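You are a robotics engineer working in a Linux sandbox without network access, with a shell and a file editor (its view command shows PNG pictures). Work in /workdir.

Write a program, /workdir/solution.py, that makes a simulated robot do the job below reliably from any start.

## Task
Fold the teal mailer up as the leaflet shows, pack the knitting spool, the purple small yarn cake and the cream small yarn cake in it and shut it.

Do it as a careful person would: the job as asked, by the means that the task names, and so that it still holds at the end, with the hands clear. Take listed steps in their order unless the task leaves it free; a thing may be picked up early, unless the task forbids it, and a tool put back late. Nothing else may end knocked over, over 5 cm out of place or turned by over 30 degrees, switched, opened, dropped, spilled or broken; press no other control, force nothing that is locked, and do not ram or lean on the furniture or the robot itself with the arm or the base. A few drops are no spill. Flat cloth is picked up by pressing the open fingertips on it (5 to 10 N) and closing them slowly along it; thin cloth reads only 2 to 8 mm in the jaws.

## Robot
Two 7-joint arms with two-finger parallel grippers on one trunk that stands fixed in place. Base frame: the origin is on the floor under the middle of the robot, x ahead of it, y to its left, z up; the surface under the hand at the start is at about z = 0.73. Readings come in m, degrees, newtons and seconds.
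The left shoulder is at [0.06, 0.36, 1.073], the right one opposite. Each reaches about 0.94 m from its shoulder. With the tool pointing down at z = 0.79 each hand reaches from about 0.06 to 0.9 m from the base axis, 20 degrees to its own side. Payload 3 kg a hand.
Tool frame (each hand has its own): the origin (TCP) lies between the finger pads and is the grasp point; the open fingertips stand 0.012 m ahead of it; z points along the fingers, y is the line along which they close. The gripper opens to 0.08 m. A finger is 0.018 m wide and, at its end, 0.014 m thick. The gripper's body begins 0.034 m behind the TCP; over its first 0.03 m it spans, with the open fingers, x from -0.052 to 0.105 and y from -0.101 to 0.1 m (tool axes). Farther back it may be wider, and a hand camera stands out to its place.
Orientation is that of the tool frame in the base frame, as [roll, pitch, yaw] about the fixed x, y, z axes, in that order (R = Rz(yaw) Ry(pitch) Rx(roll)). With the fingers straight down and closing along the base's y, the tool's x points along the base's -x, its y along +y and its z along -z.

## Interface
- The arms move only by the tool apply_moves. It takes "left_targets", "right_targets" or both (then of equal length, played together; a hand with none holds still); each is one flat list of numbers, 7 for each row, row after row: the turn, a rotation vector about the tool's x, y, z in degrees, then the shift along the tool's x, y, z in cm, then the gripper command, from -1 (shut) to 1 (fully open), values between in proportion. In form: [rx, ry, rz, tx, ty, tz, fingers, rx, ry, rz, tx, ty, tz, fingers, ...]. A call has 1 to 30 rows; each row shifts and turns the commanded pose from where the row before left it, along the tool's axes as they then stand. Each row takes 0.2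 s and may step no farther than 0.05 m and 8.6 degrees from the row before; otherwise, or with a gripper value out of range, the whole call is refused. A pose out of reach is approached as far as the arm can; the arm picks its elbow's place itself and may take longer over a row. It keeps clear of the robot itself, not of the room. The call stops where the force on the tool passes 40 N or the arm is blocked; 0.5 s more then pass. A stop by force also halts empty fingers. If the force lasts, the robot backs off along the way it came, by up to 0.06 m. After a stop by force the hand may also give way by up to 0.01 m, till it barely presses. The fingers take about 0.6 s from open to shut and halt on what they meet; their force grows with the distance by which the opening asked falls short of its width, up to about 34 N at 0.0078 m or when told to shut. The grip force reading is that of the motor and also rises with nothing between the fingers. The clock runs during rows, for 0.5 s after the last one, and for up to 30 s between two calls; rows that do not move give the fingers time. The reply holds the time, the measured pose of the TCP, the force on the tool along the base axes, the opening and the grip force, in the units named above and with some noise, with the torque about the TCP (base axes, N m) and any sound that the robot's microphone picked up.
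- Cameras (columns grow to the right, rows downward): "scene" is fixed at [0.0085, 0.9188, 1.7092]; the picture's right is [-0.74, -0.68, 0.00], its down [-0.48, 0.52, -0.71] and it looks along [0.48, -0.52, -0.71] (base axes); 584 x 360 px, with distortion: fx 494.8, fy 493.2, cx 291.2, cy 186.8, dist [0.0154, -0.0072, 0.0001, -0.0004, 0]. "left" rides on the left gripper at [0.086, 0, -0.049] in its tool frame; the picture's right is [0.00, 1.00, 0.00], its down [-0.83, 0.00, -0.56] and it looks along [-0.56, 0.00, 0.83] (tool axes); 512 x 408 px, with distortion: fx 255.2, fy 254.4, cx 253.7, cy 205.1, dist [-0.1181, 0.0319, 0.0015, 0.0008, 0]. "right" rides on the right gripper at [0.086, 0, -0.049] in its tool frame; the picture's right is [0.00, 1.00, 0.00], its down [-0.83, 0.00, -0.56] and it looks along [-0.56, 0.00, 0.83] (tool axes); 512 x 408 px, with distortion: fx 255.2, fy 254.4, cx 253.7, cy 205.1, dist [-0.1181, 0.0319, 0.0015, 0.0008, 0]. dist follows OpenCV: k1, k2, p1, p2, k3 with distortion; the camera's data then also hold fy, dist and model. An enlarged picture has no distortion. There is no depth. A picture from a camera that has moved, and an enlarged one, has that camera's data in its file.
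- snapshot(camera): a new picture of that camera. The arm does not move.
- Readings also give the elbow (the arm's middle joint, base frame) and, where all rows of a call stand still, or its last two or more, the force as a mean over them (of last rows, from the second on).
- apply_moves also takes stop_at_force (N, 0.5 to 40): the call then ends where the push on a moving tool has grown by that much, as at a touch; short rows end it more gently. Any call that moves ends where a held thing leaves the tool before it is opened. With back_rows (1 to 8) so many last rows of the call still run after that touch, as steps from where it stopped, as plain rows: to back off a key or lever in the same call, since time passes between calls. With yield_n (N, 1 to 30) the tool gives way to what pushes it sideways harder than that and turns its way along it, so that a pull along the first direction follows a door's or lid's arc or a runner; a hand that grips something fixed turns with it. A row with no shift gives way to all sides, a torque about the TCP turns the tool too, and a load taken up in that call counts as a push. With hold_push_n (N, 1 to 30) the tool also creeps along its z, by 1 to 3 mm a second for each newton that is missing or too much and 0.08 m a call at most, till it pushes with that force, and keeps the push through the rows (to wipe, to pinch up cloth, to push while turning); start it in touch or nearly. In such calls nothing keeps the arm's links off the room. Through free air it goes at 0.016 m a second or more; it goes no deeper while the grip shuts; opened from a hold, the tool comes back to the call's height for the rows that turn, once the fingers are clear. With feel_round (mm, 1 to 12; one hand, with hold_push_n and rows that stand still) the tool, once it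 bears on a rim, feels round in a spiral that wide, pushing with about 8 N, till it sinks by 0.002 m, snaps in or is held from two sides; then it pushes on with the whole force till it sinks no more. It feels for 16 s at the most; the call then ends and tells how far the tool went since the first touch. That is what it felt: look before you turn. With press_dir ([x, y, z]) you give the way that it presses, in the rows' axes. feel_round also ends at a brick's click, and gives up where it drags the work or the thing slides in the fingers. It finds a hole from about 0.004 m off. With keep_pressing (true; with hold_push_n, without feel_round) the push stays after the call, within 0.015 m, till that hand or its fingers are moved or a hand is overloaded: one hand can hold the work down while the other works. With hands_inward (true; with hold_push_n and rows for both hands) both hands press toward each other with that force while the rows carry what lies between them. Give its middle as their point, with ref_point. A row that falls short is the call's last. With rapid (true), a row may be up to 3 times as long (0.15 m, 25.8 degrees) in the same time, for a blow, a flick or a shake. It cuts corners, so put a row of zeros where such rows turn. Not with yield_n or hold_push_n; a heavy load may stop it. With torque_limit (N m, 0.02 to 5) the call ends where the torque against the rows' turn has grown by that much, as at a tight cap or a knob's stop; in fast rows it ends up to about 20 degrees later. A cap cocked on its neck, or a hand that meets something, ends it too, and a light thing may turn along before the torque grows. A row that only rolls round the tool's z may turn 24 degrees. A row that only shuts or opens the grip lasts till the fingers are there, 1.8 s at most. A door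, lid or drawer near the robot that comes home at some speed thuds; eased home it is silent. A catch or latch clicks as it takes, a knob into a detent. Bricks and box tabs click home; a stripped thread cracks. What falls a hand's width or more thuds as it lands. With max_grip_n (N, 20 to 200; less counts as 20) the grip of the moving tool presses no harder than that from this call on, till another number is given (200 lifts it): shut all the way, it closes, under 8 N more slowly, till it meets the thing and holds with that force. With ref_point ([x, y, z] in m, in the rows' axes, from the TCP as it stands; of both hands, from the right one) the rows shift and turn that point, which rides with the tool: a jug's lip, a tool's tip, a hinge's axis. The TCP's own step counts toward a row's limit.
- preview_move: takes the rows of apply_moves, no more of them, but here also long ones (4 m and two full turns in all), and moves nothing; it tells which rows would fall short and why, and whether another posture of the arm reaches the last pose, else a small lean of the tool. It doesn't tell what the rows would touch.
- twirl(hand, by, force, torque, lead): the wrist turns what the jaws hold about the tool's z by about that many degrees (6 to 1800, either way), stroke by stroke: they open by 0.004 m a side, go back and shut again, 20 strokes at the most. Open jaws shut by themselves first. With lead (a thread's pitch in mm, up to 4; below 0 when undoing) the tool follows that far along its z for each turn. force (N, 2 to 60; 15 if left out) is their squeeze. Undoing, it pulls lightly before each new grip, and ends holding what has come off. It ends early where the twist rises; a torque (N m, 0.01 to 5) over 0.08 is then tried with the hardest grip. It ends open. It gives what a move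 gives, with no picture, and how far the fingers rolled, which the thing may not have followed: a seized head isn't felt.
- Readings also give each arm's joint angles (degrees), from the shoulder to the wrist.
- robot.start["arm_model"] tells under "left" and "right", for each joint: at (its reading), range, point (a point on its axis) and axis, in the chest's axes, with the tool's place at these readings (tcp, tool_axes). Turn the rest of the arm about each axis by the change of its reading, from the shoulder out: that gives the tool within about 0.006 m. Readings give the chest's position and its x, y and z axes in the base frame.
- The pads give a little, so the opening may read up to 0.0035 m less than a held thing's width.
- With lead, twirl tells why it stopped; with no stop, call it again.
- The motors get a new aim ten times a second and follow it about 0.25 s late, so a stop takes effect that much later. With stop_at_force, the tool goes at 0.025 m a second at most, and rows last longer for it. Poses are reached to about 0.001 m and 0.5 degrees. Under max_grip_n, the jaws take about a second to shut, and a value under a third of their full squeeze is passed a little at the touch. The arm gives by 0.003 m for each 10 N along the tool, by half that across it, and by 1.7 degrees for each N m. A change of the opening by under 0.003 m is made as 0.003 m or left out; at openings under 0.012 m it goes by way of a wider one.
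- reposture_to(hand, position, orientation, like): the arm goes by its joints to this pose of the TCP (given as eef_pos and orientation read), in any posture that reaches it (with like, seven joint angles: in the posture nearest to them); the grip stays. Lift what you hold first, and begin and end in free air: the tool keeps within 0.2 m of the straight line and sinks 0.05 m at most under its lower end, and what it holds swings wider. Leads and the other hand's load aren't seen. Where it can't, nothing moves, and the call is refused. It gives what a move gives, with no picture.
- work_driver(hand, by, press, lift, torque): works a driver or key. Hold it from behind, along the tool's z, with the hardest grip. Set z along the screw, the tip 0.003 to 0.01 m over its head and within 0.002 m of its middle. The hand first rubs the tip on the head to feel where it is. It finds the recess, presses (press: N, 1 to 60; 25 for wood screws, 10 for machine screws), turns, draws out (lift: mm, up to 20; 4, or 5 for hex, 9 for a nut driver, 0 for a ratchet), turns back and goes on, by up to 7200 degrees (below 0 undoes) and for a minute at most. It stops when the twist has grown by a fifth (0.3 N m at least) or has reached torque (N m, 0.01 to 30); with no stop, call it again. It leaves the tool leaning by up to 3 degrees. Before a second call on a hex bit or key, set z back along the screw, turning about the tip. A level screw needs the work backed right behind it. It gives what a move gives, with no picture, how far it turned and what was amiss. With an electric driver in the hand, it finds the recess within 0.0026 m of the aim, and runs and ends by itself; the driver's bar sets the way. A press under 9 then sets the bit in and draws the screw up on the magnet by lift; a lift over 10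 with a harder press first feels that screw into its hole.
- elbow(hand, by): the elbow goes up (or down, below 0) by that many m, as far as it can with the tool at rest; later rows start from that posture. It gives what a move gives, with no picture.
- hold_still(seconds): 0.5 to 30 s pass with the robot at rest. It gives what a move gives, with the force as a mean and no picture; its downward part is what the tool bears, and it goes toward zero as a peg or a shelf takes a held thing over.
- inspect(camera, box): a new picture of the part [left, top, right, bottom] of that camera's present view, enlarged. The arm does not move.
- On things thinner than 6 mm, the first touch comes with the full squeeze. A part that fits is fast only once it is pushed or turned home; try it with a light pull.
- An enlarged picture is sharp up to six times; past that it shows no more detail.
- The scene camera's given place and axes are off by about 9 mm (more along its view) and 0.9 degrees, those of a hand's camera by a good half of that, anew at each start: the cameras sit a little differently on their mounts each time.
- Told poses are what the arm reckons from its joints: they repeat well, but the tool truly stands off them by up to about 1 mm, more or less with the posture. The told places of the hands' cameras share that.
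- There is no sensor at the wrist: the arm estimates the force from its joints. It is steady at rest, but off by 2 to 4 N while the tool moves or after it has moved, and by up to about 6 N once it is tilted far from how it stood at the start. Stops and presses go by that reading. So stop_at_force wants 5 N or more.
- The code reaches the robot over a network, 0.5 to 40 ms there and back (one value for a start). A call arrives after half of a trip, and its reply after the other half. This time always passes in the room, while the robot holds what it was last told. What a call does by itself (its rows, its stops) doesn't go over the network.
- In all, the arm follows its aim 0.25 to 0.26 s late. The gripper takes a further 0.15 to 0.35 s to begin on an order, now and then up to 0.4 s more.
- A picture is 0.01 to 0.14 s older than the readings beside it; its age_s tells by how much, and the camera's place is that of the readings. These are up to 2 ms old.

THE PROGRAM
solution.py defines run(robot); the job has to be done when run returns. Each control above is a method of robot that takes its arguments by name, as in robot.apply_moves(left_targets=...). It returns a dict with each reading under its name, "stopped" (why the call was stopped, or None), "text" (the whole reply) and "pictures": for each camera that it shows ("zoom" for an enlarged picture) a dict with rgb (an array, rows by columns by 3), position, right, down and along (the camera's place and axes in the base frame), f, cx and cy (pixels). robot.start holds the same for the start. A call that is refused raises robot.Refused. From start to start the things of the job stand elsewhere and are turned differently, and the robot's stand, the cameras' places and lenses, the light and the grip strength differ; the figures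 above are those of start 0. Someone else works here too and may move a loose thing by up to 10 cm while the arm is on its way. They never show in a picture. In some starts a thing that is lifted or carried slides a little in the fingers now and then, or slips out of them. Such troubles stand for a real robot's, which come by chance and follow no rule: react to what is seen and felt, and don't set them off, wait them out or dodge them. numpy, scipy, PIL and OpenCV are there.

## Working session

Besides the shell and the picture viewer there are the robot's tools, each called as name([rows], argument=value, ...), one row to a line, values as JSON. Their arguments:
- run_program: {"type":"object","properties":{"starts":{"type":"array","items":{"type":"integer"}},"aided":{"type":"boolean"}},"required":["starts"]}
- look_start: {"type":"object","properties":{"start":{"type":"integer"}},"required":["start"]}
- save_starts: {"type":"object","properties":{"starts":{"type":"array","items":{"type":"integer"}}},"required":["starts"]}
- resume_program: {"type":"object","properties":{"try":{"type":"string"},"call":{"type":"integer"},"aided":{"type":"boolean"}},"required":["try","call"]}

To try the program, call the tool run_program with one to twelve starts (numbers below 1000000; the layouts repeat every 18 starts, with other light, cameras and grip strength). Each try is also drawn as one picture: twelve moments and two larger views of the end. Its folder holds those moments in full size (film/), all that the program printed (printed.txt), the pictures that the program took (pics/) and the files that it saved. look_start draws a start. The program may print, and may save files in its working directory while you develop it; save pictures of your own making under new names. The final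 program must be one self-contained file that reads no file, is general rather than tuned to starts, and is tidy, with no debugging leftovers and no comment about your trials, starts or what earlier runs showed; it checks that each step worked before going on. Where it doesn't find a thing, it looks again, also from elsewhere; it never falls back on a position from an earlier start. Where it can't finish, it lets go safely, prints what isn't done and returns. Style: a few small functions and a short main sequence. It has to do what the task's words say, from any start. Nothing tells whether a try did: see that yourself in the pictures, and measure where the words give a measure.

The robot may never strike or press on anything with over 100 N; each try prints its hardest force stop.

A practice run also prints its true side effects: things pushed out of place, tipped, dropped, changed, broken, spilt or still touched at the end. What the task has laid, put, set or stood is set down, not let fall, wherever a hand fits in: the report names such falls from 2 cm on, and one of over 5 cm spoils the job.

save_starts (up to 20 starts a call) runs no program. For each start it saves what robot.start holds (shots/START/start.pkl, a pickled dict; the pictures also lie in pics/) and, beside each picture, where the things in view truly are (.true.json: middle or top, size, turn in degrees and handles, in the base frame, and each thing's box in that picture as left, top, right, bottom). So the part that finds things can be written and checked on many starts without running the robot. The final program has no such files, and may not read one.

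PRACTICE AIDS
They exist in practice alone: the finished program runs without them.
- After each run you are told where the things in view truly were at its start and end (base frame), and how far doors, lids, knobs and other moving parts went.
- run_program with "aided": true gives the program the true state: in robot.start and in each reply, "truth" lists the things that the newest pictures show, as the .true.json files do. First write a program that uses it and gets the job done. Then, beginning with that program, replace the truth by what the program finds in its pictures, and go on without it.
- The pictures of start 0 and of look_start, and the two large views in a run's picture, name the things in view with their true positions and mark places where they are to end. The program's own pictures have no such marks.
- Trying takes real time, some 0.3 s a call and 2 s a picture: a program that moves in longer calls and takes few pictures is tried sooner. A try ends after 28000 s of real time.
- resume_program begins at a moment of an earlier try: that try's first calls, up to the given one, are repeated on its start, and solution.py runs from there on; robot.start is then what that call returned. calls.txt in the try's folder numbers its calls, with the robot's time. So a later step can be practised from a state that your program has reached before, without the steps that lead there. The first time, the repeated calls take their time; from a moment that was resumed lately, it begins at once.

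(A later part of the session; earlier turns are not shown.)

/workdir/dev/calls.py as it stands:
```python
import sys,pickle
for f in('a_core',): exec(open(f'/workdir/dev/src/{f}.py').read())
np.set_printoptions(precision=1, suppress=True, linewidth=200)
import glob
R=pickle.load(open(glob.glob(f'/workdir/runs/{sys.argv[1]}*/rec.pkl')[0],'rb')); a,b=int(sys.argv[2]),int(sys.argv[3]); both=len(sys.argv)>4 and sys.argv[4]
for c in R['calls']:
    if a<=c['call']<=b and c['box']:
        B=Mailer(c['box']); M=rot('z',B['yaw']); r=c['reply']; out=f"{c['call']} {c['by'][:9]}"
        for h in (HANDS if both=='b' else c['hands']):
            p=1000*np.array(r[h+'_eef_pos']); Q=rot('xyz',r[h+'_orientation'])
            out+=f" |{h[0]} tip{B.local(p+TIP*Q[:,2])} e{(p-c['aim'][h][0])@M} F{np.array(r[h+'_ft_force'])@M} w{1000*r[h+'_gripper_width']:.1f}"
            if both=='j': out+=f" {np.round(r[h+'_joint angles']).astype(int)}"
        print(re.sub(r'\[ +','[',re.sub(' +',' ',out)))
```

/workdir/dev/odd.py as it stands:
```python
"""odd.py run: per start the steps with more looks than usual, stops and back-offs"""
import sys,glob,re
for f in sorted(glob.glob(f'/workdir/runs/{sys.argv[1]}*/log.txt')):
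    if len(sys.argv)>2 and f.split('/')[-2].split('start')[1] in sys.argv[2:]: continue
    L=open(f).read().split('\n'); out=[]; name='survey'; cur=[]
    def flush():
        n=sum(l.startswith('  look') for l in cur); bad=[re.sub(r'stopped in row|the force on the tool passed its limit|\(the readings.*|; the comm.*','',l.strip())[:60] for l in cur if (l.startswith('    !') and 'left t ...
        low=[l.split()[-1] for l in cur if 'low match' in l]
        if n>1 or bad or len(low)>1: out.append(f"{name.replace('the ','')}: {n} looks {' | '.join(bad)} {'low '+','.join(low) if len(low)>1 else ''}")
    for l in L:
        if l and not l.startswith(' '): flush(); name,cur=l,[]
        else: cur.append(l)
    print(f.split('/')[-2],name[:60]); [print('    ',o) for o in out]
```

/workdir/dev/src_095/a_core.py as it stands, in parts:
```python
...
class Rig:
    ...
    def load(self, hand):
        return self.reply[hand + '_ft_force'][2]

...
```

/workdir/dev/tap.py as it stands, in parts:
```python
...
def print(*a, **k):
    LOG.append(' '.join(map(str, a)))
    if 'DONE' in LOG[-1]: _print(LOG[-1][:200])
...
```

```bash
cd /workdir && python - <<'EOF'
import cv2,numpy as np
S=[('096_start199',[364,366,378,381,384]),('097_start208',[416,418,431,434,436]),('097_start208',[458,460,471,474,477]),('097_start212',[412,414,427,430,432])]
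rows=[]
for d,ns in S:
    r=[]
    for n in ns:
        im=cv2.resize(cv2.imread(f'runs/{d}/pics/{n}_right.png'),(360,287),interpolation=cv2.INTER_AREA)
        cv2.putText(im,f'{d[4:]} {n}',(4,16),0,0.5,(0,0,255),1); r.append(im)
    rows.append(np.hstack(r))
cv2.imwrite('/tmp/p5.png',np.vstack(rows))
EOF
for r in 084 090 092 094; do python dev/odd.py $r | grep -v "^[0-9]" | grep -i "force\|!" | head -8; done; grep -n "passed its limit" runs/09[024]_*/log.txt runs/084_*/log.txt | cut -c1-260 | head -30
```

```text
     front wall: 6 looks ! 78  3 (left hand):  at 40 N  | ! 98  19 (left hand):  at 40 N  | ~ 100 right hand out of reach, approached as far as the arm  
     front wall: 8 looks ! 48  14 (left hand):  at 40 N  
     front wall: 6 looks ! 48  14 (left hand):  at 40 N  
     front wall: 8 looks ! 112  6 (left hand):  at 40 N  
     front wall: 6 looks ! 78  3 (left hand):  at 40 N  | ! 98  19 (left hand):  at 40 N  
     shutting lid: 2 looks ! 422  7 (right hand):  at 40 N  
     front wall: 8 looks ! 49  24 (left hand):  at 40 N  
     front wall: 7 looks ! 97  2 (left hand):  at 40 N  
     front wall: 10 looks ! 63  12 (left hand):  at 40 N  
     front wall: 10 looks ! 127  9 (left hand):  at 40 N  | ! 145  9 (left hand):  at 40 N  
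     front wall: 13 looks ! 110  9 (left hand):  at 40 N  | ! 128  9 (left hand):  at 40 N  | ! 150  19 (left hand):  at 40 N  | ! 185  18 (left hand):  at 40 N  
     packing cream yarn cake: 2 looks back off: the cream yarn cake is not between the fingers | ! 520  13 (right hand): the force on the tool changed by as  
     front wall: 8 looks ! 93  3 (left hand):  at 40 N  
     front wall: 10 looks ! 114  19 (left hand):  at 40 N  | ! 132  18 (left hand):  at 40 N  
     front wall: 4 looks ! 50  10 (left hand):  at 40 N  
     front wall: 8 looks ! 33  19 (left hand):  at 40 N  
     front wall: 8 looks ! 93  5 (left hand):  at 40 N  
runs/090_start54/log.txt:45:    ! 422 stopped in row 7 (right hand): the force on the tool passed its limit at 40 N (the readings are from after the
runs/090_start54/log.txt:46:    back off: stopped in row 7 (right hand): the force on the tool passed its limit at 40 N (the reading
runs/090_start57/log.txt:7:    ! 49 stopped in row 24 (left hand): the force on the tool passed its limit at 40 N (the readings are from after the
runs/090_start57/log.txt:8:    back off: stopped in row 24 (left hand): the force on the tool passed its limit at 40 N (the reading
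runs/090_start60/log.txt:9:    ! 97 stopped in row 2 (left hand): the force on the tool passed its limit at 40 N (the readings are from after the 
runs/090_start60/log.txt:10:    back off: stopped in row 2 (left hand): the force on the tool passed its limit at 40 N (the readings
runs/090_start61/log.txt:8:    ! 63 stopped in row 12 (left hand): the force on the tool passed its limit at 40 N (the readings are from after the
runs/090_start61/log.txt:9:    back off: stopped in row 12 (left hand): the force on the tool passed its limit at 40 N (the reading
runs/092_start57/log.txt:12:    ! 127 stopped in row 9 (left hand): the force on the tool passed its limit at 40 N (the readings are from after the 
runs/092_start57/log.txt:13:    back off: stopped in row 9 (left hand): the force on the tool passed its limit at 40 N (the readings
runs/092_start57/log.txt:15:    ! 145 stopped in row 9 (left hand): the force on the tool passed its limit at 40 N (the readings are from after the 
runs/092_start57/log.txt:16:    back off: stopped in row 9 (left hand): the force on the tool passed its limit at 40 N (the readings
runs/092_start60/log.txt:10:    ! 110 stopped in row 9 (left hand): the force on the tool passed its limit at 40 N (the readings are from after the 
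runs/092_start60/log.txt:11:    back off: stopped in row 9 (left hand): the force on the tool passed its limit at 40 N (the readings
runs/092_start60/log.txt:13:    ! 128 stopped in row 9 (left hand): the force on the tool passed its limit at 40 N (the readings are from after the 
runs/092_start60/log.txt:14:    back off: stopped in row 9 (left hand): the force on the tool passed its limit at 40 N (the readings
runs/092_start60/log.txt:16:    ! 150 stopped in row 19 (left hand): the force on the tool passed its limit at 40 N (the readings are from after the
runs/092_start60/log.txt:17:    back off: stopped in row 19 (left hand): the force on the tool passed its limit at 40 N (the reading
runs/092_start60/log.txt:20:    ! 185 stopped in row 18 (left hand): the force on the tool passed its limit at 40 N (the readings are from after the
runs/092_start60/log.txt:21:    back off: stopped in row 18 (left hand): the force on the tool passed its limit at 40 N (the reading
runs/092_start64/log.txt:9:    ! 93 stopped in row 3 (left hand): the force on the tool passed its limit at 40 N (the readings are from after the 
runs/092_start64/log.txt:10:    back off: stopped in row 3 (left hand): the force on the tool passed its limit at 40 N (the readings
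runs/092_start86/log.txt:11:    ! 114 stopped in row 19 (left hand): the force on the tool passed its limit at 40 N (the readings are from after the
runs/092_start86/log.txt:12:    back off: stopped in row 19 (left hand): the force on the tool passed its limit at 40 N (the reading
runs/092_start86/log.txt:14:    ! 132 stopped in row 18 (left hand): the force on the tool passed its limit at 40 N (the readings are from after the
runs/092_start86/log.txt:15:    back off: stopped in row 18 (left hand): the force on the tool passed its limit at 40 N (the reading
runs/094_start55/log.txt:6:    ! 50 stopped in row 10 (left hand): the force on the tool passed its limit at 40 N (the readings are from after the
runs/094_start55/log.txt:7:    back off: stopped in row 10 (left hand): the force on the tool passed its limit at 40 N (the reading
runs/094_start57/log.txt:6:    ! 33 stopped in row 19 (left hand): the force on the tool passed its limit at 40 N (the readings are from after the
runs/094_start57/log.txt:7:    back off: stopped in row 19 (left hand): the force on the tool passed its limit at 40 N (the reading
```

View /tmp/p5.png

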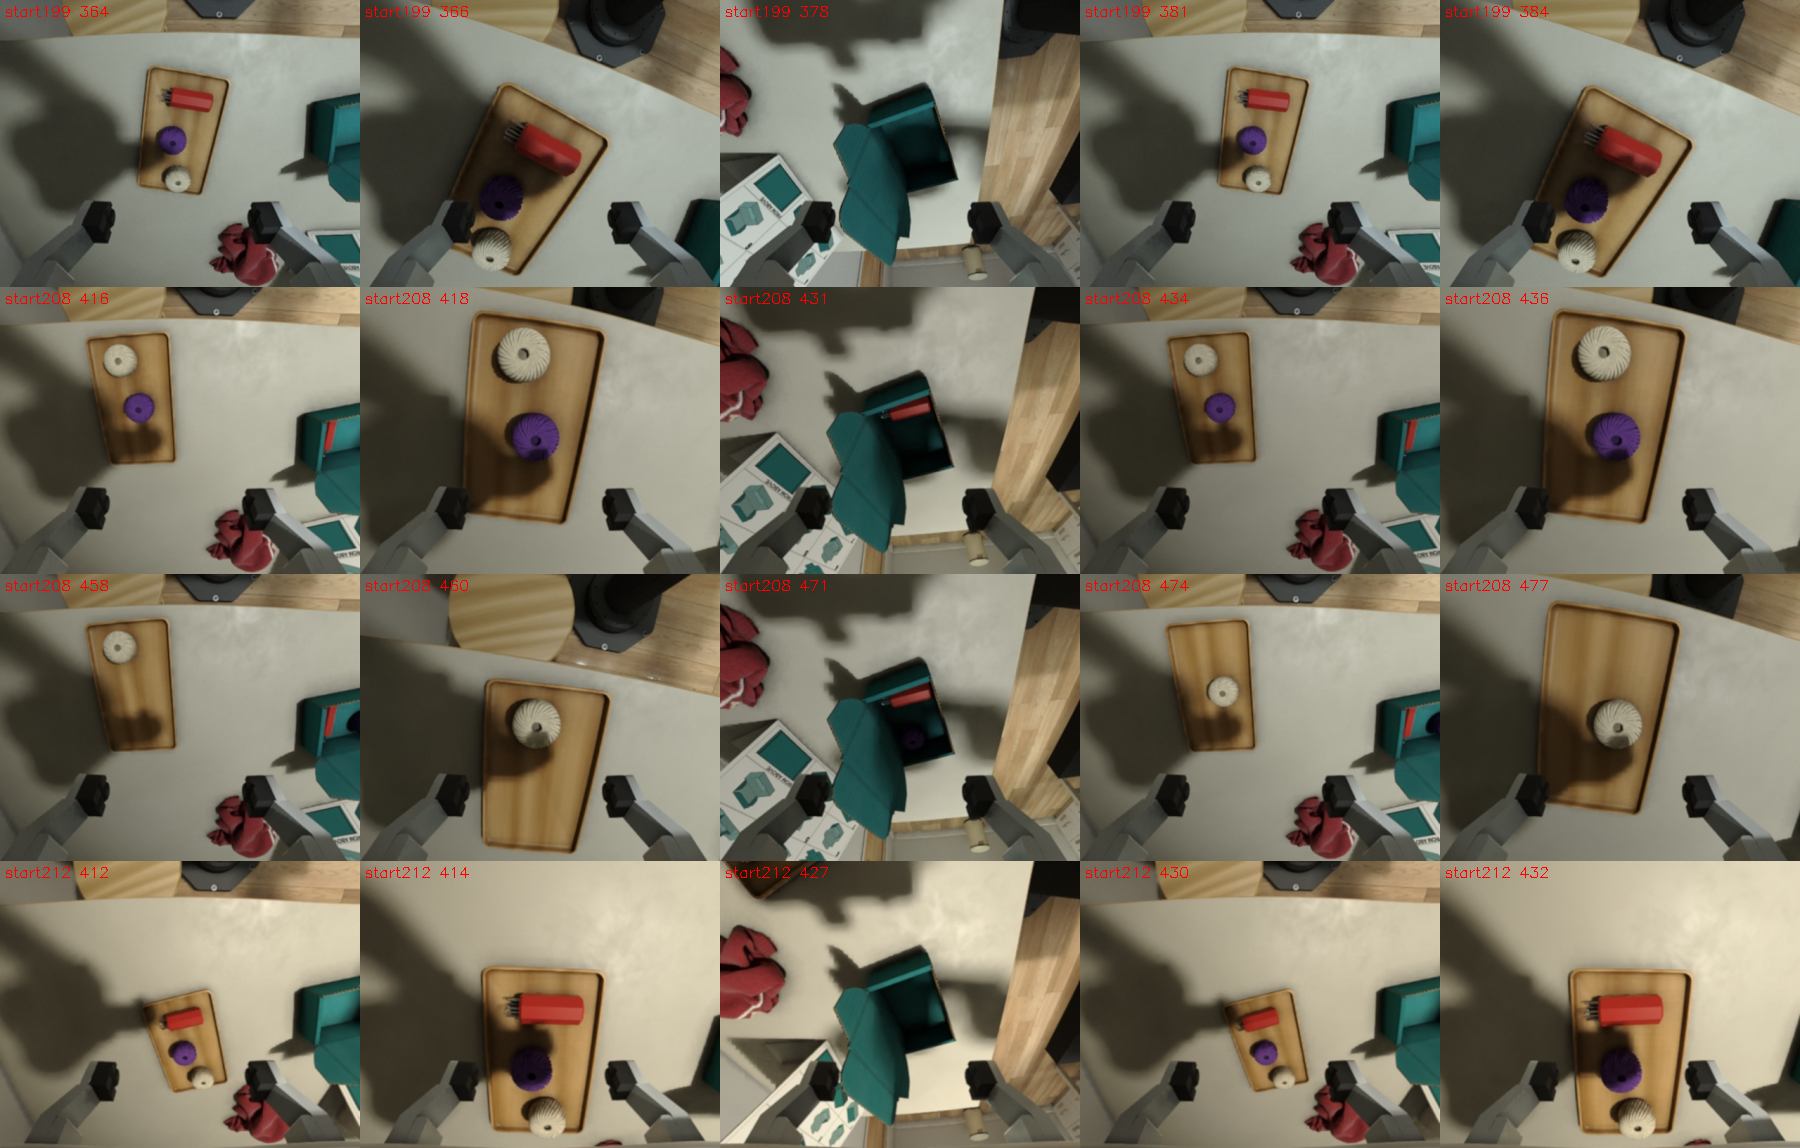

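```bash
cd /workdir && cat dev/joints.py | head -30; python dev/calls.py 094_start55 42 54 j; echo; python dev/calls.py 094_start57 26 37 j; echo; python - <<'EOF'
import pickle
for d,n in(('094_start55',50),('094_start57',33)):
    R=pickle.load(open(f'/workdir/runs/{d}/rec.pkl','rb'))
    for c in R['calls']:
        if c['call']==n: print(c.keys()); print(c['reply']['text']); print(c['box'])
EOF
```

```text
import sys,pickle,glob
import numpy as np
R=pickle.load(open(glob.glob(f'/workdir/runs/{sys.argv[1]}*/rec.pkl')[0],'rb')); a,b=int(sys.argv[2]),int(sys.argv[3]); h=sys.argv[4]
last=None
for c in R['calls']:
    if a<=c['call']<=b:
        r=c['reply']; j=np.round(r[h+'_joint angles']).astype(int)
        if last is None or np.abs(j-last).max()>int(sys.argv[5]):
            print(c['call'],c['by'][:10],c.get('step','')[:14],np.round(1000*np.array(r[h+'_eef_pos'])).astype(int),np.round(r[h+'_orientation']).astype(int),j,np.round(1000*np.array(r[h+'_elbow'])).astype(int)); last=j
43 hold_down |l tip[-29.9 29.5 21. ] e[0.1 0.6 -0.1] F[-0.3 0.1 0.8] w80.0 [-2 40 10 112 28 60 29]
44 hold_down |l tip[-30.2 29. 13.1] e[-0.2 0.1 -0. ] F[-0.8 -0.8 -1.3] w80.0 [-2 41 10 112 28 59 29]
45 hold_down |l tip[-30.3 28.9 8.3] e[-0.3 0. 4.2] F[-2.6 -2.3 13. ] w80.0 [-2 41 10 111 28 58 29]
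46 press |l tip[-30.3 28.9 8.2] e[-0.3 0. 4.6] F[-3.5 -3. 16.5] w80.0 [-2 42 10 111 28 58 29]
47 hold_down |l tip[-29.7 27.6 8.5] e[0.3 4.5 4.9] F[-3.1 3.5 12.9] w80.0 [-2 41 10 112 28 58 29]
48 prise |r tip[37. -176. 7.4] e[-1. -0.1 0.1] F[0.2 -1. -0.7] w80.0 [24 36 18 124 -28 23 -69]
49 prise |r tip[38.2 -173.2 -0.3] e[0.2 -0.3 0.7] F[-0.6 -1.2 3.2] w80.0 [24 38 18 123 -29 22 -68]
50 prise |r tip[38.5 -164.3 0.1] e[0. 0. 0.] F[-0.7 -0.9 1.6] w80.0 [24 39 18 121 -28 24 -69]
51 back_off |r tip[38.5 -164.5 0.1] e[0.1 -0.2 0. ] F[-0.7 -1. 1.4] w80.0 [24 39 18 121 -28 24 -69]
52 back_off |r tip[38.4 -165. 59.8] e[-0.1 -0.7 -0.3] F[-0.3 -0. 0.8] w80.0 [20 30 23 124 -24 29 -72]
53 back_off |l tip[-29.2 28.1 8.6] e[0.4 -0.1 -0.1] F[0.2 -0.9 0.8] w80.0 [-2 41 10 112 28 58 29]
54 back_off |l tip[-29.7 65.9 54.8] e[-0. -0.6 -0.1] F[-0.4 0.1 -0.3] w80.0 [-4 38 8 108 26 65 30]

27 bring |r tip[217.3 57. 278.2] e[0.8 0.2 -0.3] F[0.4 -0.4 -0.2] w79.9 [12 -2 22 130 11 44 -54]
28 hold_down |l tip[-29.6 20.1 16.2] e[0.4 0.1 0.2] F[0.7 1.8 1. ] w79.9 [14 28 4 136 -6 16 -83]
29 hold_down |l tip[-30. 19.9 8. ] e[0. -0.1 0. ] F[0.7 0.1 0.9] w79.9 [14 30 3 135 -6 16 -83]
30 hold_down |l tip[-29.9 20.4 2.7] e[0.1 0.4 3.7] F[1. -3.8 10.8] w79.7 [14 31 3 135 -7 15 -82]
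31 press |l tip[-29.9 20.4 2.7] e[0.1 0.4 4.3] F[0.7 -4. 11. ] w79.7 [14 31 3 135 -7 15 -82]
32 hold_down |l tip[-29.9 20.4 2.7] e[0.1 0.4 4.3] F[0.9 -4.1 11.1] w79.7 [14 31 3 135 -7 15 -82]
33 slide |l tip[-22.6 -32.4 2.7] e[0. 0. 0.] F[0.7 -1.6 1.4] w79.9 [32 27 -8 144 20 10 -22]
34 back_off |l tip[-22.6 -32.1 2.8] e[0. 0.2 0.1] F[0.5 -1.7 0.6] w79.9 [32 27 -8 144 20 10 -22]
35 back_off |l tip[-22.3 -32.5 62.9] e[0.2 -0.3 0.2] F[-1.6 0.1 -0.4] w79.9 [38 16 -15 147 13 18 -16]
36 look |l tip[-127.1 -27.5 247.3] e[-1.2 -1.8 0.3] F[-0.8 -0.6 -0.5] w79.9 [28 -11 -22 144 -1 46 -73] |r tip[139.1 49.2 246.8] e[-0.1 0.2 -0.2] F[1.1 0.4 -0.7] w79.9 [18 13 23 116 -4 50 -36]

dict_keys(['call', 't', 'by', 'hands', 'box', 'aim', 'reply'])Traceback (most recent call last):
  File "<stdin>", line 5, in <module>
KeyError: 'text'
```

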